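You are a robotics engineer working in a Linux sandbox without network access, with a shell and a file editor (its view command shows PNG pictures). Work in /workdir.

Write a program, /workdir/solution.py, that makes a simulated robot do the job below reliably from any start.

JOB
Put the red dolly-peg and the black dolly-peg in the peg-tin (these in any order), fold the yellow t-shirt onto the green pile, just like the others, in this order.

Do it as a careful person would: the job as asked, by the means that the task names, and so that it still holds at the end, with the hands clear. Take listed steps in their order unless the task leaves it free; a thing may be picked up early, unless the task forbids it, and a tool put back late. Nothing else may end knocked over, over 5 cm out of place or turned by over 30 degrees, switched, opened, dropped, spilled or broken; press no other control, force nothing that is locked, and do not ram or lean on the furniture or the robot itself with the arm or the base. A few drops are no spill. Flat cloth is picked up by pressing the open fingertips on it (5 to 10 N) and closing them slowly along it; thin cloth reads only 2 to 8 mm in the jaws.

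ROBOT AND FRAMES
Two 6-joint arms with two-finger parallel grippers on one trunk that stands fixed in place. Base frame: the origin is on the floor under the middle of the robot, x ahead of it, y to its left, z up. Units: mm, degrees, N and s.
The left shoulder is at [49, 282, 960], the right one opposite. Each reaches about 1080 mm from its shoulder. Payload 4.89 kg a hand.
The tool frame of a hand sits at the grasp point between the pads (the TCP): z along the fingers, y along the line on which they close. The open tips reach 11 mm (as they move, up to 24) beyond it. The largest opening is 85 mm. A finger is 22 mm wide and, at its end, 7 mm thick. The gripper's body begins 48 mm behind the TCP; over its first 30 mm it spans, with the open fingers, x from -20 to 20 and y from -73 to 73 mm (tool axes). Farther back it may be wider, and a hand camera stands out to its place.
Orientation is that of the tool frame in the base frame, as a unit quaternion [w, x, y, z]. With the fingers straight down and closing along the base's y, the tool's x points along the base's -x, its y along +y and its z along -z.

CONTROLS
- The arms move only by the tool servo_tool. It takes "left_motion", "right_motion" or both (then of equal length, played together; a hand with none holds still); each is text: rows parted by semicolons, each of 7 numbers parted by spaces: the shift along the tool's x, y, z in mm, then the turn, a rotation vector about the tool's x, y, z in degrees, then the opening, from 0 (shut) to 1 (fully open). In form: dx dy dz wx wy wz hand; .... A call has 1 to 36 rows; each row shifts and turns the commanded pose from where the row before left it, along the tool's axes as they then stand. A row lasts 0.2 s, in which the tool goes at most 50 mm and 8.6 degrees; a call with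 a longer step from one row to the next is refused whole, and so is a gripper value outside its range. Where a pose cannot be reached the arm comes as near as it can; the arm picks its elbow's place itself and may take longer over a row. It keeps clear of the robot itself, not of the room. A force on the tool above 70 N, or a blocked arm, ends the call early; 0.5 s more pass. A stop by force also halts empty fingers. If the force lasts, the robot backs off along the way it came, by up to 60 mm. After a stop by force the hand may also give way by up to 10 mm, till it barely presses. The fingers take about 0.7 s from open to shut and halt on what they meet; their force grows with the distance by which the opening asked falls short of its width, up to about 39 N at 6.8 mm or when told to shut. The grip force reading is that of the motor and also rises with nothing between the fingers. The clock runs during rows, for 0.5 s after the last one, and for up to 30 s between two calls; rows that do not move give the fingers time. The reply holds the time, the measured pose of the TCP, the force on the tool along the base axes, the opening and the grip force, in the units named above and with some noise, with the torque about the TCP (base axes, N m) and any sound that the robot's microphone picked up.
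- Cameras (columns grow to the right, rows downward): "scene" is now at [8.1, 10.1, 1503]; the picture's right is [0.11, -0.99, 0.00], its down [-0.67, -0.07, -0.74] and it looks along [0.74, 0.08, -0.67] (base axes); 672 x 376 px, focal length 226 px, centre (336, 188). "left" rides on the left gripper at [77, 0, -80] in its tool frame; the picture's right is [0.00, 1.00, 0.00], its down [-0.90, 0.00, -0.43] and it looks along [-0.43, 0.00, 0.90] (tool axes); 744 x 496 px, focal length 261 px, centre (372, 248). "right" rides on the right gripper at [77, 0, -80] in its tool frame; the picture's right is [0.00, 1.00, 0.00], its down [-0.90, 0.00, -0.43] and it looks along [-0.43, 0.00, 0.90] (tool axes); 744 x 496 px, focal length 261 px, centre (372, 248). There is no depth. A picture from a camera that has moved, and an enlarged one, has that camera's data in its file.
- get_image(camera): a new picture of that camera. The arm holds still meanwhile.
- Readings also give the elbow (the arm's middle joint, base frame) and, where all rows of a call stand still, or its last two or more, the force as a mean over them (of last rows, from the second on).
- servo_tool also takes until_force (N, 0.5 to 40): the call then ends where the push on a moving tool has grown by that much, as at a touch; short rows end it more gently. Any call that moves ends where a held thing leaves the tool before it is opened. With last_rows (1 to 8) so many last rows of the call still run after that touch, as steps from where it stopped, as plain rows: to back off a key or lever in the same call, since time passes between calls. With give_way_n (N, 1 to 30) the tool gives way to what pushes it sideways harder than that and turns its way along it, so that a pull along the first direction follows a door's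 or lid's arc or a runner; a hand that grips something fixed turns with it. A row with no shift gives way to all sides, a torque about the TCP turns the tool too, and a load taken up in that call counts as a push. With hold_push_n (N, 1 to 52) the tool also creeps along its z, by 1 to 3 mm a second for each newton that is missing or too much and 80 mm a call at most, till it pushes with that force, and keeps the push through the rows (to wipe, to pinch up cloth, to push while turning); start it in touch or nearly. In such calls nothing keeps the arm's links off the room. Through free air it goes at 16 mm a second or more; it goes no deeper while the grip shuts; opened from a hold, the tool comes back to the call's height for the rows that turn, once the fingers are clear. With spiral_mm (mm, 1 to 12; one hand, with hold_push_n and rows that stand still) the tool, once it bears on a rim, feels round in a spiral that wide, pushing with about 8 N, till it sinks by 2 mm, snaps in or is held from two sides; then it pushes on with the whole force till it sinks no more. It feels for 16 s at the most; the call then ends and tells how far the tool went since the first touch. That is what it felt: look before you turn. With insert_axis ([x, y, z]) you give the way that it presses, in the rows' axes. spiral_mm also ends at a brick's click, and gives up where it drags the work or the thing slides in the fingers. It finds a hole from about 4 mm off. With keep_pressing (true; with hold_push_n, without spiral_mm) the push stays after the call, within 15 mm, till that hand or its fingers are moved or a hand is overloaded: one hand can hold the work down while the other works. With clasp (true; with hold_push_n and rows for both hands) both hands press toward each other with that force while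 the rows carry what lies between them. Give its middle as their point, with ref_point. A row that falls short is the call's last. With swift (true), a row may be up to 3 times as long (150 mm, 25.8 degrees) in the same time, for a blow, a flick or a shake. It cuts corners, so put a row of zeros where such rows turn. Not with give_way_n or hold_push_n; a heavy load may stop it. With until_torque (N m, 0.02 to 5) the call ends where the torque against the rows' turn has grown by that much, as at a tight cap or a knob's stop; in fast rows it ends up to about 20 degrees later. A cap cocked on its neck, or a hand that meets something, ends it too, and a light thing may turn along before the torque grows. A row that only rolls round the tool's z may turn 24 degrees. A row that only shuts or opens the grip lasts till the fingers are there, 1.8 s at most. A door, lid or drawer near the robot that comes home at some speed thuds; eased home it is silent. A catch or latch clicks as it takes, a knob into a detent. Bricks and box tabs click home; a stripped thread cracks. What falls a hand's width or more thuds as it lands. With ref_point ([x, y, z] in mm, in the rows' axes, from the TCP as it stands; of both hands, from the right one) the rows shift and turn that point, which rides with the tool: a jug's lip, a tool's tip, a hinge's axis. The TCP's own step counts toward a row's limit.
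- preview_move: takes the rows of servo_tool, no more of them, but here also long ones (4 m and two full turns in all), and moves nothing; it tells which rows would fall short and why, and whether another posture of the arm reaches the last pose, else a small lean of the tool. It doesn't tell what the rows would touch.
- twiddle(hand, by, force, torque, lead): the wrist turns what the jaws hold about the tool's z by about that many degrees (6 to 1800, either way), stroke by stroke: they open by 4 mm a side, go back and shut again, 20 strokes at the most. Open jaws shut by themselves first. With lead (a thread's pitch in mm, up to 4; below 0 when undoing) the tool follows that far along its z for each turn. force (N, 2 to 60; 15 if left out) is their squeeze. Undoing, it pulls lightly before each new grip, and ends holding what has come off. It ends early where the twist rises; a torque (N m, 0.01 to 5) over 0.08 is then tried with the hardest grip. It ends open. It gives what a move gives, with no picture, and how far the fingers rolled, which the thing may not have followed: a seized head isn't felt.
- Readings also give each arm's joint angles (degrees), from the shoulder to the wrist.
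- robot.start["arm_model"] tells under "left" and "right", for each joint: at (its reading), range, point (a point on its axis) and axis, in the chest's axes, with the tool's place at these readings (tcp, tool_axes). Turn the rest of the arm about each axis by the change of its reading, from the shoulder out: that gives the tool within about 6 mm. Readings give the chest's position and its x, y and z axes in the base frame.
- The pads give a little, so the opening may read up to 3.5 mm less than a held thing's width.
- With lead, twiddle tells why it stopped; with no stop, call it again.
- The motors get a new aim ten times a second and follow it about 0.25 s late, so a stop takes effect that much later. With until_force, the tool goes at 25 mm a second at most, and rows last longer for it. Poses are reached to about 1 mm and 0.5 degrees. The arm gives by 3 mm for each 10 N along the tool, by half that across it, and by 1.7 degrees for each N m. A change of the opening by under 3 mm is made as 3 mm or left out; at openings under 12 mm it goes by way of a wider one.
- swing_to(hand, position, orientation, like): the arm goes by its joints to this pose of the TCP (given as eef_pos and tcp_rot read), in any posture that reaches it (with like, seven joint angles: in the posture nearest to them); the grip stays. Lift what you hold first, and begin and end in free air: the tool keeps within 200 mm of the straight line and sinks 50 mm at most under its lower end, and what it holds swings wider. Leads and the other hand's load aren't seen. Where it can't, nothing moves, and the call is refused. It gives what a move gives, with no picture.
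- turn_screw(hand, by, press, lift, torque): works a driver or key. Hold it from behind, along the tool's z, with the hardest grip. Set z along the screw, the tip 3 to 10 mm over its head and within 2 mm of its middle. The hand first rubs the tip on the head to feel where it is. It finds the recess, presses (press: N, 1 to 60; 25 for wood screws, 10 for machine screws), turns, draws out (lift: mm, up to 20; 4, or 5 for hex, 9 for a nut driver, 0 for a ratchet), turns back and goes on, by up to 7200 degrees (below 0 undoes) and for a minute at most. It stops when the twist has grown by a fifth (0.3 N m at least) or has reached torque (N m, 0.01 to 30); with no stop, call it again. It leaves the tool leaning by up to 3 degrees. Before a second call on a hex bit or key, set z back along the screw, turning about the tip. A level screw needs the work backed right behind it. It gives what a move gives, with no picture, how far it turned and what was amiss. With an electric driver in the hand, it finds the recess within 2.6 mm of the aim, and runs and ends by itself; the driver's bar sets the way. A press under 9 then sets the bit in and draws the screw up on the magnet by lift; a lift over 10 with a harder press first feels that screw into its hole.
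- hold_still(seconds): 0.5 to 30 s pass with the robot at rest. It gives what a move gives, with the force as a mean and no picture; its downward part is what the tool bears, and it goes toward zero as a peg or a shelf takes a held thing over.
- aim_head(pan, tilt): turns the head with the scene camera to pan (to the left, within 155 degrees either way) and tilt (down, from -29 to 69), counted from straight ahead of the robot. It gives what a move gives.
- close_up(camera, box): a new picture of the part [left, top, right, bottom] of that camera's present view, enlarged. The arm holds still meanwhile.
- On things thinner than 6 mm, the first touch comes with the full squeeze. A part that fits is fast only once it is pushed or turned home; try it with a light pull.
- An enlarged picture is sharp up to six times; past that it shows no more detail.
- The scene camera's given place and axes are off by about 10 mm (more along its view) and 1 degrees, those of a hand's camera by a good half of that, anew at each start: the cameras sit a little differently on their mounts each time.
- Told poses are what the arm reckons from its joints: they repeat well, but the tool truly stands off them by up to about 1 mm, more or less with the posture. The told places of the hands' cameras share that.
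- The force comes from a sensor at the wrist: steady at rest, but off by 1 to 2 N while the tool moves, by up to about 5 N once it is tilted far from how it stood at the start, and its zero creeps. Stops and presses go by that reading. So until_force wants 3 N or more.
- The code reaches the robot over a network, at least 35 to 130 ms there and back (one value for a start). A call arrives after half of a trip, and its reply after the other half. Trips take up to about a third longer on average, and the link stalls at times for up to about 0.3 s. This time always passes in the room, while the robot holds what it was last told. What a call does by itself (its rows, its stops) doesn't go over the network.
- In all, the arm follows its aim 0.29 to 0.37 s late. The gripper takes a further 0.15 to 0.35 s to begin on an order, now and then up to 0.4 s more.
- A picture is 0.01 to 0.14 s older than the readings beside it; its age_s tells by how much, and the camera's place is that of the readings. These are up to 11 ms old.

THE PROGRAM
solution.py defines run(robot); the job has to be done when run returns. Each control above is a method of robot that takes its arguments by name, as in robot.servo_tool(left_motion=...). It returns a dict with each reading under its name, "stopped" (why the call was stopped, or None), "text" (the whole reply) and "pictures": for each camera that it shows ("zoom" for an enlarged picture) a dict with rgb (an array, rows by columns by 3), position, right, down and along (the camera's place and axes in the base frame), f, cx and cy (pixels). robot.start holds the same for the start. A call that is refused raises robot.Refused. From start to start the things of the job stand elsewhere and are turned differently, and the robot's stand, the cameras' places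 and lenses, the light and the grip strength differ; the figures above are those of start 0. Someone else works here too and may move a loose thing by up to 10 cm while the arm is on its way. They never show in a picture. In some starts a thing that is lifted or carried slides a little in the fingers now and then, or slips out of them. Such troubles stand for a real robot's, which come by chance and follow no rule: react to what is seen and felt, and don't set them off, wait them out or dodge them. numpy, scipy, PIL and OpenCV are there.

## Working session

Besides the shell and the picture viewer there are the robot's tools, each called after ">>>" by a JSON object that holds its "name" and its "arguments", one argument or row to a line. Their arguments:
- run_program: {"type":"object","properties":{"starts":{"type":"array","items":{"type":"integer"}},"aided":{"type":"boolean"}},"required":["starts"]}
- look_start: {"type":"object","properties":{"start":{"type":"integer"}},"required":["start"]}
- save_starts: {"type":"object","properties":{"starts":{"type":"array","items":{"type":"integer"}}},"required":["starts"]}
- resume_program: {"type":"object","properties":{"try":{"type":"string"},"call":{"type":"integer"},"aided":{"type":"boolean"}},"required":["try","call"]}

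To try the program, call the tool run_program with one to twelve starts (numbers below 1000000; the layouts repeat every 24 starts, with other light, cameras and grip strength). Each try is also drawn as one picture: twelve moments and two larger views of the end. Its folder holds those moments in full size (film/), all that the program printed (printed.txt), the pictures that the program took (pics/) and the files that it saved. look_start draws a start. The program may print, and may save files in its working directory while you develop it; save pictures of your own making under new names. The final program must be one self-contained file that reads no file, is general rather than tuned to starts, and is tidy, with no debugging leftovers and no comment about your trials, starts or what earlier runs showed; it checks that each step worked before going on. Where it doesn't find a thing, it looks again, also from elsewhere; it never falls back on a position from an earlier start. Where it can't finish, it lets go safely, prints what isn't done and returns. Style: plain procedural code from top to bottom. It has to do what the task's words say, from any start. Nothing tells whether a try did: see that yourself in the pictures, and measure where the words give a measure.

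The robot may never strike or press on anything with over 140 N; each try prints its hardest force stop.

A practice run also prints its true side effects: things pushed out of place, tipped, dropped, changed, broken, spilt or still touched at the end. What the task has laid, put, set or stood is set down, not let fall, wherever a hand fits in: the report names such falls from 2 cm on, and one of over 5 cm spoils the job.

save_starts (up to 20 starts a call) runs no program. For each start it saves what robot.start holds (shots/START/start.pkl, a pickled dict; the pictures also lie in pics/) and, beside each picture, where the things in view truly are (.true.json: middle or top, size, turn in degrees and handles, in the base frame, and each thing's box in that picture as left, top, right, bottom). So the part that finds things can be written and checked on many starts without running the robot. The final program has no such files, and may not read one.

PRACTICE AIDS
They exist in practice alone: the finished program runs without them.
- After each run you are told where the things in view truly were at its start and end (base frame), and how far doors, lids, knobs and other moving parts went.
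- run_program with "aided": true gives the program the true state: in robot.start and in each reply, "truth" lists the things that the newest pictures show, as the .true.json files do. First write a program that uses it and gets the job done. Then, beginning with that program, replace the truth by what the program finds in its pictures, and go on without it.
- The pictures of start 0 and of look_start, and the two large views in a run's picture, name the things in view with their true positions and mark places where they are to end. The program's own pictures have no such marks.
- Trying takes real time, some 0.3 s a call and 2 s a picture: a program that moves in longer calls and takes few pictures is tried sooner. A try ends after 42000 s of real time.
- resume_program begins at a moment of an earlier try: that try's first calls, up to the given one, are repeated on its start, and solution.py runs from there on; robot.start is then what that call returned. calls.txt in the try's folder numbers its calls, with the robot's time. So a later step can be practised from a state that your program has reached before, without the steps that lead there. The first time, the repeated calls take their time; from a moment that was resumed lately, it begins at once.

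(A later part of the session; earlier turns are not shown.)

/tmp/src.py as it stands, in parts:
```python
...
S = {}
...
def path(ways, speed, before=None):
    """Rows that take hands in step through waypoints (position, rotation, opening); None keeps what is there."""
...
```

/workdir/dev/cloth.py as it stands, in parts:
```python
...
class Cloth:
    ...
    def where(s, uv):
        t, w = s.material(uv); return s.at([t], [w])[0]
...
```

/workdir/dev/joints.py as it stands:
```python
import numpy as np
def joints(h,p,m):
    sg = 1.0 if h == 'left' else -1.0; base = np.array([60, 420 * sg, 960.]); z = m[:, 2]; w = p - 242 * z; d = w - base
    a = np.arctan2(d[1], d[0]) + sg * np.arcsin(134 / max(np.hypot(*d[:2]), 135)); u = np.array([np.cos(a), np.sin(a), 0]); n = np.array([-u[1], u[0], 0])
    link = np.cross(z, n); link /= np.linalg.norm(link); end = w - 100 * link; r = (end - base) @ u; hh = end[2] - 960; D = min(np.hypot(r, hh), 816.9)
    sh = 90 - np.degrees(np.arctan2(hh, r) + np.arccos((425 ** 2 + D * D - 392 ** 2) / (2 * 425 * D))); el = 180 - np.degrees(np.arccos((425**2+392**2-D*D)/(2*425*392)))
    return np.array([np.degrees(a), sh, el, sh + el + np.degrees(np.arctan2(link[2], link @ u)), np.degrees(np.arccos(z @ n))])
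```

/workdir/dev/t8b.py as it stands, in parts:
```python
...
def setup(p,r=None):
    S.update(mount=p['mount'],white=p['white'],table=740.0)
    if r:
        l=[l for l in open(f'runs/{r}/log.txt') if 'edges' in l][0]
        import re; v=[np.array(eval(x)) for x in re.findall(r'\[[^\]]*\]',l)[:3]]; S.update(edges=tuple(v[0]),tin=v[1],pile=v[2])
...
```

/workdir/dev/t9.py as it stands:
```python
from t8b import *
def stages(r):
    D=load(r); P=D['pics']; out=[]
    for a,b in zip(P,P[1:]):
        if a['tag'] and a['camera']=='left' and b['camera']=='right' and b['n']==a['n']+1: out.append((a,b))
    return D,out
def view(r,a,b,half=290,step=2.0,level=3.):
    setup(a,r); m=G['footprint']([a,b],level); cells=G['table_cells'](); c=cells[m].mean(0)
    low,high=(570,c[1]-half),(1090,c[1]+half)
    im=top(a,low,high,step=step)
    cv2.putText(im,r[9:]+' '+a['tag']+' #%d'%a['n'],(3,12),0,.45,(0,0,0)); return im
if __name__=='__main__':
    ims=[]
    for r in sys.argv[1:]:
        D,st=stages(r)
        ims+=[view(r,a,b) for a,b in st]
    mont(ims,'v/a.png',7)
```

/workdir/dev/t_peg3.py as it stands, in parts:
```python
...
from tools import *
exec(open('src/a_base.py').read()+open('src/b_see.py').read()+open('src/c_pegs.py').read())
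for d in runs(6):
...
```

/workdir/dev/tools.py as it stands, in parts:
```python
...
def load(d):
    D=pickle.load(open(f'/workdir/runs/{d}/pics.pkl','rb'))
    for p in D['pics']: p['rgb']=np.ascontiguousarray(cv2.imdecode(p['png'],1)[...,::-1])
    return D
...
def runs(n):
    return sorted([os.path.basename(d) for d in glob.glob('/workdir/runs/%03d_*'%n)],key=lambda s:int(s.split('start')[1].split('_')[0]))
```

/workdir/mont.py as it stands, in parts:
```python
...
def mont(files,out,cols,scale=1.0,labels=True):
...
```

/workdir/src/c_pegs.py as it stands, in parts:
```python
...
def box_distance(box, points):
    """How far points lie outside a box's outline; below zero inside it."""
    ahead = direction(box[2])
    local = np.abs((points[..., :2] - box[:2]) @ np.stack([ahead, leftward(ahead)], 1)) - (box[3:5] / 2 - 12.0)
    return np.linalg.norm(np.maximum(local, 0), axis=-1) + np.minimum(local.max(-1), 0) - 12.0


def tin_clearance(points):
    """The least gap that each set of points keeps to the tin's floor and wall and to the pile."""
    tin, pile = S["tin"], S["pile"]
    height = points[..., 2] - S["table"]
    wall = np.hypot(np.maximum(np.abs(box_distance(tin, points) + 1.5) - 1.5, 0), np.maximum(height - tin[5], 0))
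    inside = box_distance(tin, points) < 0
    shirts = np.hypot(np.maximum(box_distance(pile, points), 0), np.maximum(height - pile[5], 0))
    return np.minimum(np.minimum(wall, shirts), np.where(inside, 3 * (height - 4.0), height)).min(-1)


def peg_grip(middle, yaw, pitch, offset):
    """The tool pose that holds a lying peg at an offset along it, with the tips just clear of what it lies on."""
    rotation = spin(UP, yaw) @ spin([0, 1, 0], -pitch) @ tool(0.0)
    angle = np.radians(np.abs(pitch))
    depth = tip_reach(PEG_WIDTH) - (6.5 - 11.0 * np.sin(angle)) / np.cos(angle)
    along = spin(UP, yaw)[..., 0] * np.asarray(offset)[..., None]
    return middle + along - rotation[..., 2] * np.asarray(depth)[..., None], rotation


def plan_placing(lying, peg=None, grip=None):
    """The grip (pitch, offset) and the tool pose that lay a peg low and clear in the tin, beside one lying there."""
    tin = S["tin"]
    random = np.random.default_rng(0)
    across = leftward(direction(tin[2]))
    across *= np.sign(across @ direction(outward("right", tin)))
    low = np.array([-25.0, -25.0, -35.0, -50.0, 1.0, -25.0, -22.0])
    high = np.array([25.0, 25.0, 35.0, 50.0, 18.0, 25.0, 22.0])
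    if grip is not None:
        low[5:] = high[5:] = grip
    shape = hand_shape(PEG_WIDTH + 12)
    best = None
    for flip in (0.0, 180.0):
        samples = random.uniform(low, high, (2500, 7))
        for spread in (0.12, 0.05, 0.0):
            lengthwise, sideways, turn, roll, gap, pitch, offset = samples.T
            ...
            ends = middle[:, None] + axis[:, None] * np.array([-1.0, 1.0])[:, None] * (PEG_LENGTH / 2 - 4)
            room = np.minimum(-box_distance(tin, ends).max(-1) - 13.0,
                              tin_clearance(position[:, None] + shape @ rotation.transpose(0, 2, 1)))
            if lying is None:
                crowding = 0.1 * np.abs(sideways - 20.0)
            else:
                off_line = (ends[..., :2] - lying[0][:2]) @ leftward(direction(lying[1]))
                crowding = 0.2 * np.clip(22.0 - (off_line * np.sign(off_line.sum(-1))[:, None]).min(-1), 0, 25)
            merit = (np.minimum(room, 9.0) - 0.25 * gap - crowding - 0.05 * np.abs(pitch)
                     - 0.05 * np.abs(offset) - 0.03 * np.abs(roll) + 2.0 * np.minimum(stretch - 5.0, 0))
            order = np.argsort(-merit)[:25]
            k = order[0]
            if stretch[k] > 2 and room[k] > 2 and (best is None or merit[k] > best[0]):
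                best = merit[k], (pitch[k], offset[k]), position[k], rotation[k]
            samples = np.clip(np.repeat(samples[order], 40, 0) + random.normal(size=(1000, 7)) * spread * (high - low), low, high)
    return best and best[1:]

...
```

```bash
cd /workdir && cat dev/world.py; cat dev/lay24.py | head -20
```

```text
"""A stand-in robot round the rough cloth model."""
import sys; sys.path[:0] = ['/workdir/dev', '/workdir']
import numpy as np, cv2, pickle, os
from scipy.spatial.transform import Rotation as R
from cloth import Cloth
from jit import Jit
from joints import joints
from mont import mont
cv2.setNumThreads(1)
NOISE = 1 + .25 * cv2.GaussianBlur(np.random.default_rng(0).normal(size=(600, 600)), (0, 0), 1.8)
Z0 = np.array([0, 0, 740.0])
def raster():
    for t in range(I[0]):
        a = A[t, 0]; y = BF[t, 1]
        for r in range(BX[t, 1], BX[t, 3]):
            x = BF[t, 0]
            for c in range(BX[t, 0], BX[t, 2]):
                w = CX[t] * x + CY[t] * y + C0[t]
                if min(min(w.x, w.y), w.z) > -1e-9:
                    d = dot(w, A[t]); k = r * I[1] + c
                    if d > ZB[k]:
                        ZB[k] = d; ID[k] = t; BW[k] = w * A[t] / d
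                x += 1.0
            y += 1.0
RE = dict(I=np.zeros(4, np.int64), BX=np.zeros((4000, 4), np.int64), ID=np.zeros(744 * 496, np.int64), ZB=np.zeros(744 * 496), BW=np.zeros((744 * 496, 4)), **{k: np.zeros((4000, 4)) for k in ('A', 'BF', 'CX', 'CY', 'C0')})
RASTER = Jit(raster, RE)
def rasterise(pix, invz, T, W, H):
    ok = np.nonzero((invz[T] > 0).all(1))[0]; P = pix[T[ok]]; n = len(ok)
    M = np.concatenate([P, np.ones((n, 3, 1))], 2); M[:, 0, 0] += 1e-7; M[:, 1, 1] += 1e-7; Mi = np.linalg.inv(M)
    lo = np.clip(np.ceil(P.min(1)), 0, (W, H)); hi = np.clip(np.floor(P.max(1)) + 1, 0, (W, H))
    RE['BX'][:n] = np.c_[lo, hi]; RE['BF'][:n, :2] = lo; RE['A'][:n, :3] = invz[T[ok]]
    for k, name in enumerate(('CX', 'CY', 'C0')): RE[name][:n, :3] = Mi[:, k]
    RE['I'][:2] = n, W; RE['ID'][:] = n; RE['ZB'][:] = 0; RASTER()
    return np.append(ok, -1)[RE['ID'][:W * H]].reshape(H, W), RE['BW'][:W * H, :3].reshape(H, W, 3), RE['ZB'][:W * H].reshape(H, W)
def tube(a, b, r, n=8, r2=None):
    d = (b - a) / np.linalg.norm(b - a); u = np.cross(d, [.3, .5, .81]); u /= np.linalg.norm(u); v = np.cross(d, u)
    ring = np.array([u * np.cos(t) + v * np.sin(t) for t in np.arange(n) * 2 * np.pi / n])
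    return np.vstack([a + r * ring, b + (r2 or r) * ring, a, b]), np.array([t for k in range(n) for j in [(k + 1) % n] for t in ((k, j, n + k), (j, n + j, n + k), (k, j, 2 * n), (n + k, n + j, 2 * n + 1))])
BOXT = np.array([(0,1,3),(0,3,2),(4,5,7),(4,7,6),(0,1,5),(0,5,4),(2,3,7),(2,7,6),(0,2,6),(0,6,4),(1,3,7),(1,7,5)])
def box(p, m, lo, hi): return p + np.array([(x, y, z) for x in (lo[0], hi[0]) for y in (lo[1], hi[1]) for z in (lo[2], hi[2])]) @ m.T, BOXT
def capsules(h, p, m):
    sg = 1.0 if h == 'left' else -1.0; base = np.array([60, 420 * sg, 960.]); z = m[:, 2]; w = p - 242 * z; d = w - base
    a = np.arctan2(d[1], d[0]) + sg * np.arcsin(134 / max(np.hypot(*d[:2]), 135)); u = np.array([np.cos(a), np.sin(a), 0]); n = np.array([-u[1], u[0], 0])
    link = np.cross(z, n); link /= np.linalg.norm(link); end = w - 100 * link; r = (end - base) @ u; hh = end[2] - 960; D = min(np.hypot(r, hh), 816.9)
    e = np.arctan2(hh, r) + np.arccos((425 ** 2 + D * D - 392 ** 2) / (2 * 425 * D)); elbow = base + 425 * (u * np.cos(e) + np.array([0, 0, np.sin(e)])); w1 = base + r * u + [0, 0, hh]
    return [(p - 90 * z, w, 40), (w, end, 42), (end, w1, 42), (w1, elbow, 42), (elbow - sg * 138 * n, base - sg * 138 * n, 58), (elbow, elbow - sg * 138 * n, 60),
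            (p + m @ [0, -50, -70], p + m @ [0, 50, -70], 24), (p + m @ [77, 0, -80], p + m @ [40, 0, -130], 17), (p + 12 * z, p - 50 * z, 16)]
def gap(A, B):
    t = np.linspace(0, 1, 9)[:, None]; f = lambda C: (np.concatenate([a + t * (b - a) for a, b, r in C]), np.repeat([c[2] for c in C], 9))
    (p, r), (q, s) = f(A), f(B); return (np.linalg.norm(p[:, None] - q, axis=2) - r[:, None] - s).min()
class World:
    class Refused(Exception): pass
    def __init__(s, G, seed=0, pile=None, near=590.0, **kw):
        s.G = G; s.rng = rng = np.random.default_rng(seed); s.c = Cloth(**{**dict(bend=16.0, damp=4.0), **kw}); s.t = 0; s.active = 0; s.warn = []; s.film = []; s.slip = 0
        py = rng.uniform(-600, -190); s.pile = np.array(pile if pile is not None else [rng.uniform(760, 850), py, rng.uniform(-30, 30)])
        right = max(s.pile[1] - rng.uniform(290, 430), -1005); s.edges = (near, right, right + 1400); a = np.radians(s.pile[2])
        s.pm = np.array([[np.cos(a), -np.sin(a), 0], [np.sin(a), np.cos(a), 0], [0, 0, 1]])
        s.c.e['BOX'][:, :3] = [[*s.pile[:2], 33], s.pm[:, 0], s.pm[:, 1]]; s.c.e['P'][6] = near
        s.pose = {h: [np.array([540, y, 1130.]), np.diag([-1., 1, -1]), 85.0] for h, y in (('left', 610), ('right', -610))}
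        s.held = {'left': None, 'right': None}; s.force = {h: np.zeros(3) for h in s.pose}; s.head = (4.0, 37.0); s.start = s.reply()
    def shove(s, a, b):
        """Fingertips go from a to b (n x 2) and push the pile."""
        old = s.pile.copy(); m0 = s.pm.copy(); on = (np.abs((s.c.X - [*s.pile[:2], 0]) @ s.pm)[:, :2] < (130, 110)).all(1).mean() > .7
        n = int(np.abs(b - a).max() / .5) + 1
        for k in range(1, n + 1):
            for p, v in zip(a + (b - a) * k / n, b - a):
                r = p - s.pile[:2]; loc = r @ s.pm[:2, :2]; d = np.array([110, 91.]) - np.abs(loc)
                if d.min() <= 0: continue
                i = d.argmin(); nrm = -np.sign(loc[i]) * s.pm[:2, i]; t = np.array([-nrm[1], nrm[0]]); q = np.array([-r[1], r[0]])
                K = np.eye(2) + np.outer(q, q) / 85 ** 2; f = np.linalg.solve(K, v); f = nrm + np.clip(f @ t / max(f @ nrm, 1e-6), -.6, .6) * t
                f *= min(d[i], .6) / max((K @ f) @ nrm, .3); s.pile = s.pile + [*f, np.degrees(q @ f / 85 ** 2)]; s.pm = R.from_euler('z', s.pile[2], degrees=True).as_matrix()
        if on: s.c.X[:] = (s.c.X - [*old[:2], 0]) @ m0 @ s.pm.T + [*s.pile[:2], 0]
        s.c.e['BOX'][:, :3] = [[*s.pile[:2], 33], s.pm[:, 0], s.pm[:, 1]]
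    def lay(s, x, y, deg, face_up=False):
        c = s.c; a = np.radians(deg); u = c.U[:, 0] * (1 if face_up else -1); v = c.U[:, 1] - 215
        c.X[:] = np.c_[x + v * np.cos(a) + u * np.sin(a), y + v * np.sin(a) - u * np.cos(a), 1 + 0 * u]; c.V[:] = 0
    def heap(s):
        c, rng = s.c, s.rng; x, y = rng.uniform(780, 880), s.pile[1] + rng.uniform(620, 760); s.lay(900, y, rng.uniform(0, 360), rng.random() < .3)
        t, w = c.material((rng.uniform(-110, 110), rng.uniform(130, 380))); c.hold([t], [w]); top = np.array([[x, y, 400.]]); c.run(1.3, top); c.run(.8, top)
        c.run(1.0, top + [*rng.normal(size=2) * 40, -290]); c.hold([], []); c.run(1.2); c.X[:, :2] += (x, y) - c.X[:, :2].mean(0); c.run(.3); c.V[:] = 0
    def truth(s):
        c = s.c; return [dict(name='yellow harvest t-shirt', centre=c.X.mean(0) + Z0, own_corners=[c.where(u) + Z0 for u in ((153, 5), (-153, 5), (-241, 328), (241, 328))], neck=c.where((0, 415)) + Z0, lies_open=round(s.cover(), 2))]
    def cover(s):
        im = np.zeros((800, 1200), np.uint8)
        for t in ((s.c.X[s.c.T][..., :2] - (400, -1100))[..., ::-1] / 2 * 16).astype(np.int32): cv2.fillConvexPoly(im, t, 1, 8, 4)
        return (im.sum() * 4 - 0.5 * 4 * (cv2.morphologyEx(im, cv2.MORPH_GRADIENT, np.ones((2, 2))).sum())) / s.c.area
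    def reply(s, stopped=None):
        r = dict(stopped=stopped, text='', clock=s.t)
        for h, (p, m, w) in s.pose.items():
            q = R.from_matrix(m).as_quat(); f = s.force[h].round(1).tolist()
            r.update({h + '_eef_pos': p.round(1).tolist(), h + '_tcp_rot': [q[3], *q[:3]], h + '_grip_width': max(w, min(1.5 + len(s.held[h][0]), 9) if s.held[h] else 0), h + '_force': f, h + '_mean force': f, h + '_finger_force': 0})
        return r
    def grab(s, h, w0):
        p, m, _ = s.pose[h]; c = s.c; T, B, L = [], [], []; tip = p + 22 * m[:, 2] - Z0; pitch = abs(m[2, 0])
        if m[2, 2] > -.5:
            goal = []
            for dy in (-7, 7):
                w = c.bary(c.X[:, :2], np.array([s.edges[0] + 3, tip[1] + dy])); t = np.nonzero(w.min(1) >= 0)[0]; z = c.at(t, w[t])[:, 2]; t = t[np.argsort(z)]
                for k, tt in enumerate(t):
                    J = np.linalg.lstsq(c.X[c.T[tt, 1:]] - c.X[c.T[tt, 0]], c.U[c.T[tt, 1:]] - c.U[c.T[tt, 0]], rcond=None)[0]; d = -J[0] / np.linalg.norm(J[0]); uv = w[tt] @ c.U[c.T[tt]]
                    for along in (12, 22):
                        t2, w2 = c.material(uv + along * d)
                        if w2.min() > -.02: T.append(t2); B.append(w2); goal.append(np.array([s.edges[0] + 3 - along, tip[1] + dy, 1 + 3 * k + (along - 10) * .3]))
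            if T: s.held[h] = [T, B, (np.array(goal) + Z0 - p) @ m, (c.at(T, B) + Z0 - p) @ m, 0.0]
            s.G['say']('flat', h, [np.round(w @ c.U[c.T[t]]).tolist() for t, w in zip(T, B)]); return s.sync()
        def column(x, y):
            q = tip + m[:, 0] * x + m[:, 1] * y; w = c.bary(c.X[:, :2], q[:2]); t = np.nonzero(w.min(1) >= 0)[0]; z = c.at(t, w[t])[:, 2] if len(t) else np.zeros(0)
            keep = (z > tip[2] - 11 * pitch - 9) & (z < tip[2] + 75); o = np.argsort(-z[keep]); return t[keep][o], w[t][keep][o]
        for x in (-7, 7):
            used = []
            for y in (0, -w0 / 4, w0 / 4, -w0 / 2, w0 / 2):
                for t, w in zip(*column(x, y)):
                    uv = w @ c.U[c.T[t]]
                    if all(np.linalg.norm(uv - u) > w0 * .55 + 6 for u in used): used.append(uv); T.append(t); B.append(w)
        if T:
            now = c.at(T, B); goal = now.copy(); order = np.argsort(np.argsort(now[:, 2])) // 2
            goal[:, 2] += 1.0
            s.held[h] = [T, B, (goal + Z0 - p) @ m, (now + Z0 - p) @ m, 0.0]
        s.sync()
    def sync(s):
        H = [v for v in s.held.values() if v]; s.c.hold(sum([v[0] for v in H], []), sum([v[1] for v in H], []))
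    def advance(s, dt):
        s.t += dt; H = {h: v for h, v in s.held.items() if v}
        if not H and np.percentile(np.abs(s.c.V), 99) < 6 and s.t > getattr(s, 'awake', 0): return
        if H: s.awake = s.t + .6
        elif s.t > getattr(s, 'awake', 0) + 1.5: s.c.V[:] = 0; return
        s.active += dt; tg = []
        for h, v in H.items():
            v[4] = min(1, v[4] + dt / .45); p, m, _ = s.pose[h]; tg.append(p - Z0 + (v[3] + v[4] * (v[2] - v[3])) @ m.T)
        tg = np.concatenate(tg) if tg else None
        if H: tg[:, 2] = np.maximum(tg[:, 2], 1.0)
        F = s.c.run(dt, tg); k = 0; s.force = {h: np.zeros(3) for h in s.pose}
        for h, v in H.items(): s.force[h] = F[k:k + len(v[0])].sum(0); k += len(v[0])
    def hold_still(s, seconds): s.advance(seconds + .5); return s.reply()
    def aim_head(s, pan, tilt): s.head = (pan, tilt); return s.reply()
    def servo_tool(s, **kw):
        f = 3 if kw.get('swift') else 1; G = s.G
        rows = {h: np.array([[float(v) for v in r.split()] for r in kw[h + '_motion'].split(';')]) for h in s.pose if h + '_motion' in kw}; n = len(list(rows.values())[0]); assert n <= 36
        stopped = None; f0 = {h: s.force[h].copy() for h in s.pose}; s.advance(.15)
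        for k in range(n):
            a = {h: list(s.pose[h]) for h in rows}; dt = .2
            for h in rows:
                r = rows[h][k]; assert np.linalg.norm(r[:3]) <= 50 * f and np.linalg.norm(r[3:6]) <= 8.6 * f, r
                if 'until_force' in kw: dt = max(dt, np.linalg.norm(r[:3]) / 25)
                if r[6] * 85 < a[h][2] - 1 and not s.held[h]:
                    s.wide = getattr(s, 'wide', {}); s.wide.setdefault(h, a[h][2])
                    if r[6] * 85 < 13.5 and a[h][2] >= 13.5: s.grab(h, s.wide[h])
                else: getattr(s, 'wide', {}).pop(h, None)
                if r[6] * 85 > 15 and s.held[h] or s.held[h] and s.rng.random() < s.slip: s.held[h] = None; s.sync(); stopped = None if r[6] * 85 > 15 else 'the held thing left the tool'
            parts = int(np.ceil(dt / .1))
            for j in range(1, parts + 1):
                for h in rows:
                    r = rows[h][k]; p, m, w = a[h]; s.pose[h] = [p + m @ r[:3] * j / parts, m @ R.from_rotvec(r[3:6] * j / parts, degrees=True).as_matrix(), r[6] * 85]
                    if 'until_force' in kw and (f0[h] - s.force[h]) @ (m @ r[:3]) / (np.linalg.norm(r[:3]) + 1e-9) > kw['until_force'] * .4: stopped = 'the force changed'
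                s.advance(dt / parts)
                if stopped: break
            sh = []
            for h in rows:
                p, m, w = s.pose[h]; left = G['reach_left'](h, p, m)
                if left < -3: s.warn.append(('reach', h, G['LOG']['tag'], int(left))); G['say']('WARN reach', h, p, np.array(G['posture'](h, p, m)))
                if np.linalg.norm(s.force[h]) > 12: s.warn.append(('pull', h, G['LOG']['tag'], int(np.linalg.norm(s.force[h]))))
                pts = p + G['hand_shape'](w) @ m.T
                j = joints(h, p, m)
                if not -60 < j[3] < 270 or j[1] > 108 or j[2] > 160: s.warn.append(('joint', h, G['LOG']['tag'], 0)); G['say']('WARN joint', h, j)
                if pts[(pts[:, 0] > s.edges[0] - 2) & (np.abs(G['hand_shape'](w)[:, 1]) > w / 2), 2].min(initial=999) < 736: s.warn.append(('table', h, G['LOG']['tag'], int(pts[:, 2].min()))); G['say']('WARN table', h, p, w)
                loc = np.abs((pts - [*s.pile[:2], 740]) @ s.pm)
                if (w > 80 or G['LOG']['tag'] in ('fetch', 'home')) and pts[:, 2].min() < 756 and m[2, 2] < -.5:
                    tip = lambda p, m: np.array([p + G['tip_reach'](w) * m[:, 2] + k * (w / 2 + 4) * m[:, 1] + 11 * np.sign(m[:2, 0] @ (s.pile[:2] - p[:2])) * m[:, 0] for k in (-1, 1)])[:, :2]
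                    sh.append((tip(*a[h][:2]), tip(p, m)))
                elif (loc < (105, 88, 38)).all(1).any(): s.warn.append(('pile', h, G['LOG']['tag'], 0))
            if sh: s.shove(*map(np.concatenate, zip(*sh)))
            g = gap(*[capsules(h, *s.pose[h][:2]) for h in s.pose])
            if g < 15: s.warn.append(('arms', '', G['LOG']['tag'], int(g))); G['say']('WARN arms', g, s.pose['left'][0], s.pose['right'][0])
            if stopped: break
        s.advance(.5); return s.reply(stopped)
    def camera(s, name):
        if name == 'scene':
            a, t = np.radians(s.head); al = np.array([np.cos(a) * np.cos(t), np.sin(a) * np.cos(t), -np.sin(t)]); r = np.array([np.sin(a), -np.cos(a), 0])
            return dict(position=np.array([8., 10, 1503]), right=r, down=np.cross(al, r), along=al, f=226.0, cx=336.0, cy=188.0), 672, 376
        p, m, _ = s.pose[name]
        return dict(position=p + m @ [77, 0, -80], right=m[:, 1], down=m @ [-.902, 0, -.432], along=m @ [-.432, 0, .902], f=261.0, cx=372.0, cy=248.0), 744, 496
    def render(s, cam, W, H, name='', arms=True, faces=False):
        c = s.c; parts = [(c.X + Z0, c.T), box(np.array([*s.pile[:2], 740]), s.pm, (-107, -88, 0), (107, 88, 41)), box(np.array([*s.pile[:2], 740]), s.pm, (-85, -35, 0), (-20, 35, 41.5))]
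        for h, (p, m, w) in s.pose.items():
            if not arms: break
            parts += [box(p, m, (-11, sg * w / 2, -45), (11, sg * (w / 2 + 8), s.G['tip_reach'](w))) for sg in (-1, 1)]
            parts += [tube(*cp) for k, cp in enumerate(capsules(h, p, m)[:8]) if h != name or k == 6]
        off = np.cumsum([0] + [len(p[0]) for p in parts]); X = np.concatenate([p[0] for p in parts]); T = np.concatenate([p[1] + o for p, o in zip(parts, off)]); who = np.repeat(np.arange(len(parts)), [len(p[1]) for p in parts])
        A = np.stack([cam['right'], cam['down'], cam['along']], 1); L = (X - cam['position']) @ A; invz = np.where(L[:, 2] > 10, 1 / np.maximum(L[:, 2], 1), 0)
        ids, bw, zb = rasterise(cam['f'] * L[:, :2] * invz[:, None] + (cam['cx'] - .5, cam['cy'] - .5), invz, T, W, H)
        u, v = np.meshgrid((np.arange(W, dtype='f4') + .5 - cam['cx']) / cam['f'], (np.arange(H, dtype='f4') + .5 - cam['cy']) / cam['f']); ray = [A[k, 0] * u + A[k, 1] * v + A[k, 2] for k in range(3)]
        d = (740 - cam['position'][2]) / np.minimum(ray[2], -1e-6); x = cam['position'][0] + d * ray[0]; y = cam['position'][1] + d * ray[1]
        table = (x > s.edges[0]) & (x < 1400) & (y > s.edges[1]) & (y < s.edges[2]); im = np.where(table[..., None], np.uint8([165, 155, 140]), np.uint8([95, 88, 82]))
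        on = (ids >= 0) & ~(table & (zb * d < .999)); t = ids[on]; n = np.cross(X[T[:, 1]] - X[T[:, 0]], X[T[:, 2]] - X[T[:, 0]]); n /= np.linalg.norm(n, axis=1)[:, None] + 1e-9
        col = np.array([(165, 128, 40), (75, 110, 60), (90, 55, 100)] + [(45, 45, 45)] * len(parts), float)[who][t]
        front = (((cam['position'] - X[T[:, 0]]) * n).sum(1) > 0)[t]; cl = who[t] == 0; uv = (c.U[c.T[t[cl]]] * bw[on][cl][..., None]).sum(1)
        cc = col[cl]; pr = front[cl] & (uv[:, 1] < 305) & (np.abs(uv[:, 0]) < (uv[:, 1] - 232) * .55); cc[pr] = (100, 55, 95)
        cc *= NOISE[(uv[:, 1] + 30).astype(int), (uv[:, 0] + 300).astype(int)][:, None]
        if faces: cc[~front[cl]] = (190, 110, 50); cc[(uv[:, 1] > 395) & (np.abs(uv[:, 0]) < 55)] *= .6; cc[uv[:, 1] < 12] *= .75
        col[cl] = cc; im[on] = np.clip(col * (.6 + .45 * np.abs(n @ [.3, .25, .92]))[t][:, None], 0, 255)
        return dict(cam, rgb=im)
    def get_image(s, camera):
        return dict(pictures={camera: s.render(*s.camera(camera), camera)}, truth=s.truth())
    def close_up(s, camera, box):
        cam, W, H = s.camera(camera); k = min(W / (box[2] - box[0]), H / (box[3] - box[1]))
        cam.update(f=cam['f'] * k, cx=(cam['cx'] - (box[0] + box[2]) / 2) * k + W / 2, cy=(cam['cy'] - (box[1] + box[3]) / 2) * k + H / 2)
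        return dict(pictures=dict(zoom=s.render(cam, W, H, camera)), truth=s.truth())
    def snap(s, label='', size=200, span=700.0, centre=None):
        m = (s.c.X.max(0) + s.c.X.min(0)) / 2 if centre is None else centre; high = s.c.X[:, 2].max() > 160
        cam = dict(position=m + Z0 + [-5000, 0, 0], right=[0, -1., 0], down=[0, 0, -1.], along=[1., 0, 0]) if high else dict(position=np.array([m[0], m[1], 5740.]), right=[0, -1., 0], down=[-1., 0, 0], along=[0, 0, -1.])
        im = np.ascontiguousarray(s.render(dict(cam, f=5000 * size / span, cx=size / 2, cy=size / 2), size, size, arms=False, faces=True)['rgb'][..., ::-1])
        for h in s.pose:
            if s.held[h]:
                d = s.pose[h][0] + 20 * s.pose[h][1][:, 2] - cam['position']; cv2.circle(im, tuple((np.array([d @ cam['right'], d @ cam['down']]) * size / span + size / 2).astype(int)), 3, (0, 0, 0), -1)
        cv2.putText(im, label, (2, 11), 0, .38, (255, 255, 255), 1); s.film.append(im); return im
def start(src, seed, **kw):
    open('/tmp/src.py', 'w').write(src); G = {}; exec(compile(src, '/tmp/src.py', 'exec'), G); w = World(G, seed, **kw); G['begin'](w); S = G['S']
    S.update(edges=w.edges, pile=np.array([*w.pile, 202, 170, 40.]), tin=np.array([1070, w.pile[1], 90, 165, 96, 40.]), white={c: np.array([165, 155, 140.]) for c in ('scene', 'left', 'right')})
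    S['whole']['scene'] = dict(w.get_image('scene')['pictures']['scene'], camera='scene'); return G, w
def source(*extra):
    import glob; return ''.join(open(f).read() for f in sorted(glob.glob('/workdir/src/*.py')) + ['/workdir/dev/dbg.py'] + ['/workdir/dev/%s.py' % e for e in extra])
def sheet(films, out='/workdir/v/a.png', cols=None):
    cols = cols or max(map(len, films)); z = np.zeros_like(films[0][0]); mont([im for f in films for im in (f + [z] * cols)[:cols]], out, cols)
def pmap(f, items):
    import multiprocessing as mp
    with mp.get_context('fork').Pool(2) as p: return p.map(f, items, 1)
def filming(w, every=.4, span=560., size=170, view=(-.35, -.75, .55), count=14):
    """Take oblique pictures while the world advances."""
    a0 = w.advance; st = dict(t=0); frames = []
    def adv(dt):
        a0(dt); st['t'] += dt
        if st['t'] >= every - 1e-6 and len(frames) < count:
            st['t'] = 0; m = (w.c.X.max(0) + w.c.X.min(0)) / 2; v = np.array(view) / np.linalg.norm(view); r = np.cross(-v, [0, 0, 1.]); r /= np.linalg.norm(r)
            cam = dict(position=m + Z0 + 5000 * v, right=r, down=np.cross(-v, r), along=-v, f=5000 * size / span, cx=size / 2, cy=size / 2)
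            frames.append(np.ascontiguousarray(w.render(cam, size, size, arms=False, faces=True)['rgb'][..., ::-1]))
    w.advance = adv
    def stop(): w.advance = a0; w.film += frames
    return stop
import json,glob,pickle,numpy as np
L={}
for k in range(24):
    T={}
    for f in glob.glob(f'shots/{k}/**/*.true.json',recursive=True):
        j=json.load(open(f)); j=j if isinstance(j,list) else j.get('things',j)
        for t in j: T.setdefault(t['name'],t)
    g=lambda n:[(round(t.get('centre',t.get('top'))[0]),round(t.get('centre',t.get('top'))[1]),round(t['yaw'])) for m,t in T.items() if n in m]
    print(k,g('tin'),g('folded'),g('yellow') if 0 else '')
```

```bash
cd /workdir && cat > dev/t24.py <<'E'
import sys; sys.path.insert(0,'dev')
from t12 import *
import re,time
L={}
for n in (14,16,15,13,12):
    for r in runs(n):
        k=int(r.split('start')[1].split('_')[0])
        l=[l for l in open(f'runs/{r}/log.txt') if 'edges' in l]
        if l and k not in L: L[k]=[np.array(eval(x)) for x in re.findall(r'\[[^\]]*\]',l[0])[:3]]
if __name__=='__main__':
  for k in sorted(L):
    e,tin,pile=L[k]; tin=tin.copy(); tin[:2]-=5.5*G['unit'](tin[:2]); tin[3:]=163.5,95.5,39.7
    S.update(table=740.,edges=tuple(e),tin=tin,pile=pile); out=[]
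    lying=None
    for i in range(2):
        p=G['plan_placing'](lying,peg=(np.array([720.,-100,748]),20.))
        if p is None: out.append(None); break
        (pitch,off),pos,rot=p; p0,r0=G['peg_grip'](np.zeros(3),0.,pitch,off)
        mid=pos+rot@r0.T@(-p0); ax=rot@r0.T@[1,0,0]
        room=G['tin_clearance']((pos+G['hand_shape'](28.)@rot.T)[None])[0]
        out.append('gap %.0f room %.0f tilt %.0f side %.0f'%(mid[2]-752,room,np.degrees(np.arccos(-rot[2,2])),(mid[:2]-tin[:2])@G['leftward'](G['direction'](tin[2]))))
        lying=(mid,G['heading'](ax))
    print(k,e[0],tin[:3].round(),pile[:3].round(),out)
E
python3 dev/t24.py
```

```text
0 588.0 [1047. -340.  267.] [ 756. -357.  -12.] ['gap 12 room 9 tilt 25 side 15', 'gap 12 room 9 tilt 22 side -1']
1 590.0 [1103. -369.  265.] [ 778. -456.   14.] ['gap 12 room 4 tilt 40 side 16', 'gap 10 room 4 tilt 33 side 0']
2 590.0 [1078. -332.  258.] [ 790. -300.    3.] ['gap 18 room 9 tilt 31 side 15', 'gap 18 room 9 tilt 28 side -1']
3 590.0 [1074. -289.   90.] [ 769. -292.   -5.] ['gap 18 room 11 tilt 30 side -5', 'gap 17 room 7 tilt 27 side 5']
4 590.0 [1009. -269.  -89.] [ 787. -328.   -1.] ['gap 7 room 9 tilt 17 side 12', 'gap 5 room 9 tilt 16 side -1']
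5 590.0 [1090. -481.  251.] [ 838. -489.   16.] ['gap 18 room 9 tilt 29 side 11', 'gap 9 room 4 tilt 31 side -3']
6 588.0 [1082. -403.  -58.] [ 792. -424.  -26.] ['gap 7 room 9 tilt 26 side 9', 'gap 15 room 9 tilt 25 side 2']
7 590.0 [1076. -347.  -83.] [ 836. -324.  -12.] ['gap 18 room 8 tilt 30 side 16', 'gap 18 room 9 tilt 25 side 2']
8 590.0 [1019. -360.   61.] [ 767. -415.    2.] ['gap 1 room 9 tilt 18 side -8', 'gap 3 room 11 tilt 22 side -1']
9 590.0 [1061. -562.  -75.] [ 821. -710.  -12.] ['gap 10 room 10 tilt 25 side 4', 'gap 11 room 9 tilt 25 side 7']
10 590.0 [1075. -367.   59.] [ 779. -359.  -32.] ['gap 2 room 9 tilt 25 side -8', 'gap 6 room 8 tilt 25 side 0']
11 590.0 [1027. -442.   56.] [ 752. -393.    1.] ['gap 1 room 9 tilt 18 side -8', 'gap 4 room 9 tilt 25 side 8']
12 590.0 [1107. -353.  -68.] [ 815. -400.   16.] ['gap 10 room 5 tilt 37 side 5', None]
13 590.0 [1035. -512.   52.] [ 775. -525.   19.] ['gap 2 room 10 tilt 25 side -10', 'gap 3 room 9 tilt 22 side 6']
14 638.0 [1070. -336.   61.] [ 800. -375.    8.] ['gap 6 room 10 tilt 27 side -15', 'gap 13 room 10 tilt 24 side 5']
15 590.0 [1038. -271.  269.] [ 777. -415.  -18.] ['gap 14 room 9 tilt 21 side 13', 'gap 14 room 9 tilt 23 side -6']
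16 590.0 [1043. -223.  -71.] [ 784. -290.   20.] ['gap 14 room 9 tilt 25 side 14', 'gap 17 room 9 tilt 21 side -1']
17 590.0 [1087. -438.   55.] [ 786. -440.  -12.] ['gap 12 room 9 tilt 26 side -12', 'gap 16 room 10 tilt 27 side 0']
18 590.0 [1066. -347.  -73.] [ 752. -506.    1.] ['gap 15 room 9 tilt 25 side 14', 'gap 17 room 8 tilt 20 side -3']
19 590.0 [1029. -147.  -74.] [ 750. -193.    8.] ['gap 18 room 10 tilt 25 side 12', 'gap 15 room 9 tilt 22 side 0']
20 590.0 [1069. -256.  269.] [ 839. -180.  -19.] ['gap 18 room 8 tilt 30 side 13', 'gap 18 room 8 tilt 27 side -0']
22 638.0 [1071. -194.  267.] [ 852. -239.   -8.] ['gap 9 room 5 tilt 31 side 4', 'gap 8 room 5 tilt 32 side 6']
23 590.0 [1067. -192.  -56.] [ 771. -225.   25.] ['gap 16 room 9 tilt 29 side 8', 'gap 11 room 5 tilt 33 side 3']
```

```bash
cd /workdir && python3 - <<'E'
import sys; sys.path.insert(0,'dev')
from t12 import *
from scipy.spatial.transform import Rotation as R
r='016_start12'; D=load(r); p=[p for p in D['pics'] if p['n']==63][0]; setup(p,r)
w,x,y,z=p['reply']['right_tcp_rot']; m=R.from_quat([x,y,z,w]).as_matrix(); print(m.round(2))
tin=np.array([1106,-352,-68,166,96,40.]); S['tin']=tin
for z in (796,777):
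  pos=np.array([1074.8,-365.2,z]); sh=G['hand_shape'](16.); pts=pos+sh@m.T
  c=G['tin_clearance'](pts[:,None]); o=np.argsort(c)[:5]
  print(z,[(sh[k].round().tolist(),round(c[k],1),G['to_shirt']([*tin[:3],0],pts[k,:2]).round().tolist(),round(pts[k,2])) for k in o])
print([t for t in p['truth'] if 'peg' in t['name']])
print(G['to_shirt']([*tin[:3],0],np.array([1074.8,-365.2])))
ims=[bgr(q) for q in D['pics'] if q['n'] in (56,57,63,69,70)]
mont(ims,'v/a.png',3)
E
```

```text
[[-0.37  0.59  0.72]
 [ 0.93  0.26  0.27]
 [-0.03  0.76 -0.65]]
796 [([11.0, -20.0, -3.0], np.float64(2.3), [-49.0, -10.0], 782), ([-11.0, -20.0, -3.0], np.float64(3.0), [-49.0, 12.0], 783), ([-11.0, -18.0, 6.0], np.float64(3.8), [-41.0, 12.0], 778), ([11.0, -18.0, 6.0], np.float64(3.9), [-41.0, -10.0], 778), ([11.0, -10.0, -3.0], np.float64(10.1), [-43.0, -10.0], 790)]
777 [([11.0, -20.0, -3.0], np.float64(1.1), [-49.0, -10.0], 763), ([-11.0, -20.0, -3.0], np.float64(1.2), [-49.0, 12.0], 764), ([11.0, -11.0, -12.0], np.float64(2.0), [-50.0, -11.0], 776), ([-11.0, -11.0, -12.0], np.float64(2.1), [-50.0, 11.0], 777), ([-11.0, -10.0, -3.0], np.float64(2.4), [-43.0, 12.0], 771)]
[{'name': 'red dolly-peg', 'centre': [1119.0, -337.0, 752.0], 'size': [100.0, 16.0, 16.0], 'yaw': -49.0, 'tilt': 0, 'foot_top_z': [744.0, 760.0]}, {'name': 'peg tin', 'top': [1106.0, -352.0, 744.0], 'size': [164.0, 94.0], 'yaw': -68.0}, {'name': 'black dolly-peg', 'centre': [859.0, -377.0, 859.0], 'size': [100.0, 16.0, 16.0], 'yaw': -66.0, 'tilt': 50, 'foot_top_z': [847.0, 870.0]}, {'name': 'peg-tin', 'centre': [1106.0, -352.0, 760.0], 'size': [170.0, 100.0, 40.0], 'yaw': -68.0, 'tilt': 0, 'foot_top_z': [740.0, 780.0]}]
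[-33.8729433    0.55110117]
```

View /workdir/v/a.png

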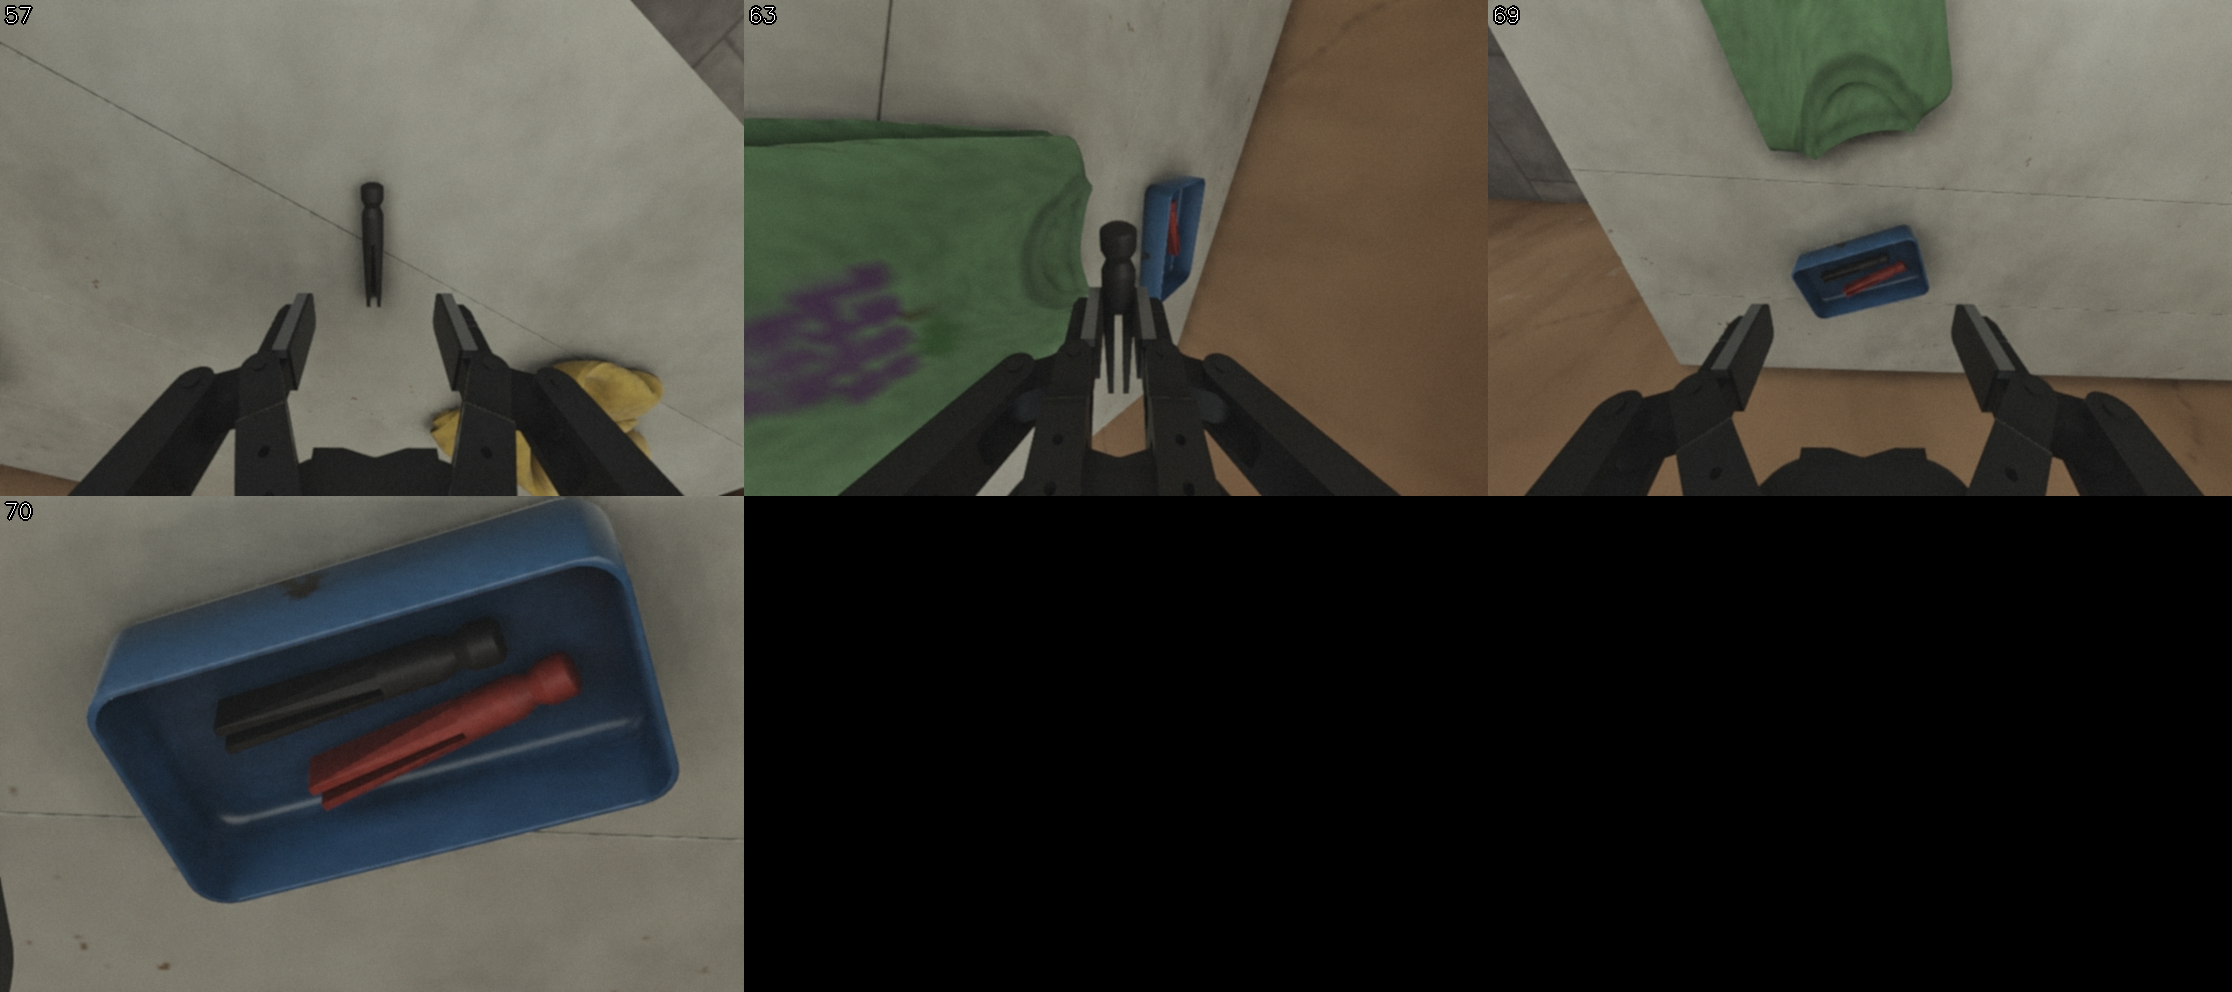

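```bash
cd /workdir && python3 - <<'E'
s=open('src/c_pegs.py').read()
old=s[s.index('def tin_clearance'):s.index('def peg_grip')]
new='''def tin_clearance(points):
    """The least gap that each set of points keeps to the tin's floor and wall and to the pile."""
    tin, pile = S["tin"], S["pile"]
    height, inside = points[..., 2] - S["table"], -box_distance(tin, points) - 3.0
    wall = np.where(inside > 0, np.hypot(inside, np.maximum(height - tin[5], 0)), np.maximum(height - tin[5], inside))
    shirts = np.hypot(np.maximum(box_distance(pile, points), 0), np.maximum(height - pile[5], 0))
    return np.minimum(np.minimum(wall, shirts), 3 * (height - 4.0)).min(-1)


'''
s=s.replace(old,new)
s=s.replace("merit = (np.minimum(room, 9.0) - 0.25 * gap - crowding","merit = (np.minimum(room, 7.0) + 3.0 * np.minimum(room - 3.5, 0) - 0.25 * gap - crowding")
s=s.replace("high = np.array([25.0, 25.0, 35.0, 50.0, 18.0, 25.0, 22.0])","high = np.array([25.0, 25.0, 35.0, 50.0, 17.0, 25.0, 22.0])")
open('src/c_pegs.py','w').write(s)
E
python3 dev/t24.py
```

```text
0 588.0 [1047. -340.  267.] [ 756. -357.  -12.] ['gap 8 room 7 tilt 22 side 16', 'gap 7 room 6 tilt 17 side -2']
1 590.0 [1103. -369.  265.] [ 778. -456.   14.] ['gap 15 room 4 tilt 33 side -3', 'gap 17 room 4 tilt 31 side 8']
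2 590.0 [1078. -332.  258.] [ 790. -300.    3.] ['gap 9 room 8 tilt 25 side 1', 'gap 17 room 7 tilt 25 side 1']
3 590.0 [1074. -289.   90.] [ 769. -292.   -5.] ['gap 17 room 7 tilt 30 side -15', 'gap 17 room 5 tilt 24 side 6']
4 590.0 [1009. -269.  -89.] [ 787. -328.   -1.] ['gap 6 room 8 tilt 15 side 13', 'gap 5 room 7 tilt 12 side -5']
5 590.0 [1090. -481.  251.] [ 838. -489.   16.] ['gap 14 room 7 tilt 29 side 4', 'gap 15 room 7 tilt 27 side 2']
6 588.0 [1082. -403.  -58.] [ 792. -424.  -26.] ['gap 6 room 9 tilt 25 side 2', 'gap 16 room 7 tilt 27 side -3']
7 590.0 [1076. -347.  -83.] [ 836. -324.  -12.] ['gap 17 room 7 tilt 30 side 17', 'gap 17 room 7 tilt 26 side 3']
8 590.0 [1019. -360.   61.] [ 767. -415.    2.] ['gap 1 room 7 tilt 14 side -9', 'gap 3 room 7 tilt 18 side 9']
9 590.0 [1061. -562.  -75.] [ 821. -710.  -12.] ['gap 12 room 7 tilt 26 side 17', 'gap 12 room 8 tilt 28 side -2']
10 590.0 [1075. -367.   59.] [ 779. -359.  -32.] ['gap 5 room 7 tilt 23 side -15', 'gap 14 room 8 tilt 26 side 3']
11 590.0 [1027. -442.   56.] [ 752. -393.    1.] ['gap 1 room 7 tilt 21 side -15', 'gap 3 room 9 tilt 15 side 2']
12 590.0 [1107. -353.  -68.] [ 815. -400.   16.] ['gap 17 room 5 tilt 34 side 6', 'gap 17 room 4 tilt 35 side 11']
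13 590.0 [1035. -512.   52.] [ 775. -525.   19.] ['gap 2 room 7 tilt 24 side -13', 'gap 3 room 8 tilt 25 side 2']
14 638.0 [1070. -336.   61.] [ 800. -375.    8.] ['gap 6 room 7 tilt 28 side -15', 'gap 3 room 8 tilt 25 side -0']
15 590.0 [1038. -271.  269.] [ 777. -415.  -18.] ['gap 6 room 7 tilt 22 side 13', 'gap 12 room 8 tilt 17 side -3']
16 590.0 [1043. -223.  -71.] [ 784. -290.   20.] ['gap 12 room 7 tilt 25 side 14', 'gap 17 room 8 tilt 22 side -2']
17 590.0 [1087. -438.   55.] [ 786. -440.  -12.] ['gap 11 room 8 tilt 27 side -17', 'gap 11 room 9 tilt 26 side -1']
18 590.0 [1066. -347.  -73.] [ 752. -506.    1.] ['gap 13 room 8 tilt 27 side 18', 'gap 14 room 8 tilt 23 side 0']
19 590.0 [1029. -147.  -74.] [ 750. -193.    8.] ['gap 15 room 8 tilt 26 side 15', 'gap 14 room 6 tilt 23 side -2']
20 590.0 [1069. -256.  269.] [ 839. -180.  -19.] ['gap 17 room 7 tilt 30 side 14', 'gap 17 room 7 tilt 26 side -3']
22 638.0 [1071. -194.  267.] [ 852. -239.   -8.] ['gap 16 room 7 tilt 29 side 7', 'gap 16 room 7 tilt 30 side 7']
23 590.0 [1067. -192.  -56.] [ 771. -225.   25.] ['gap 14 room 7 tilt 28 side 7', 'gap 16 room 7 tilt 30 side 1']
```

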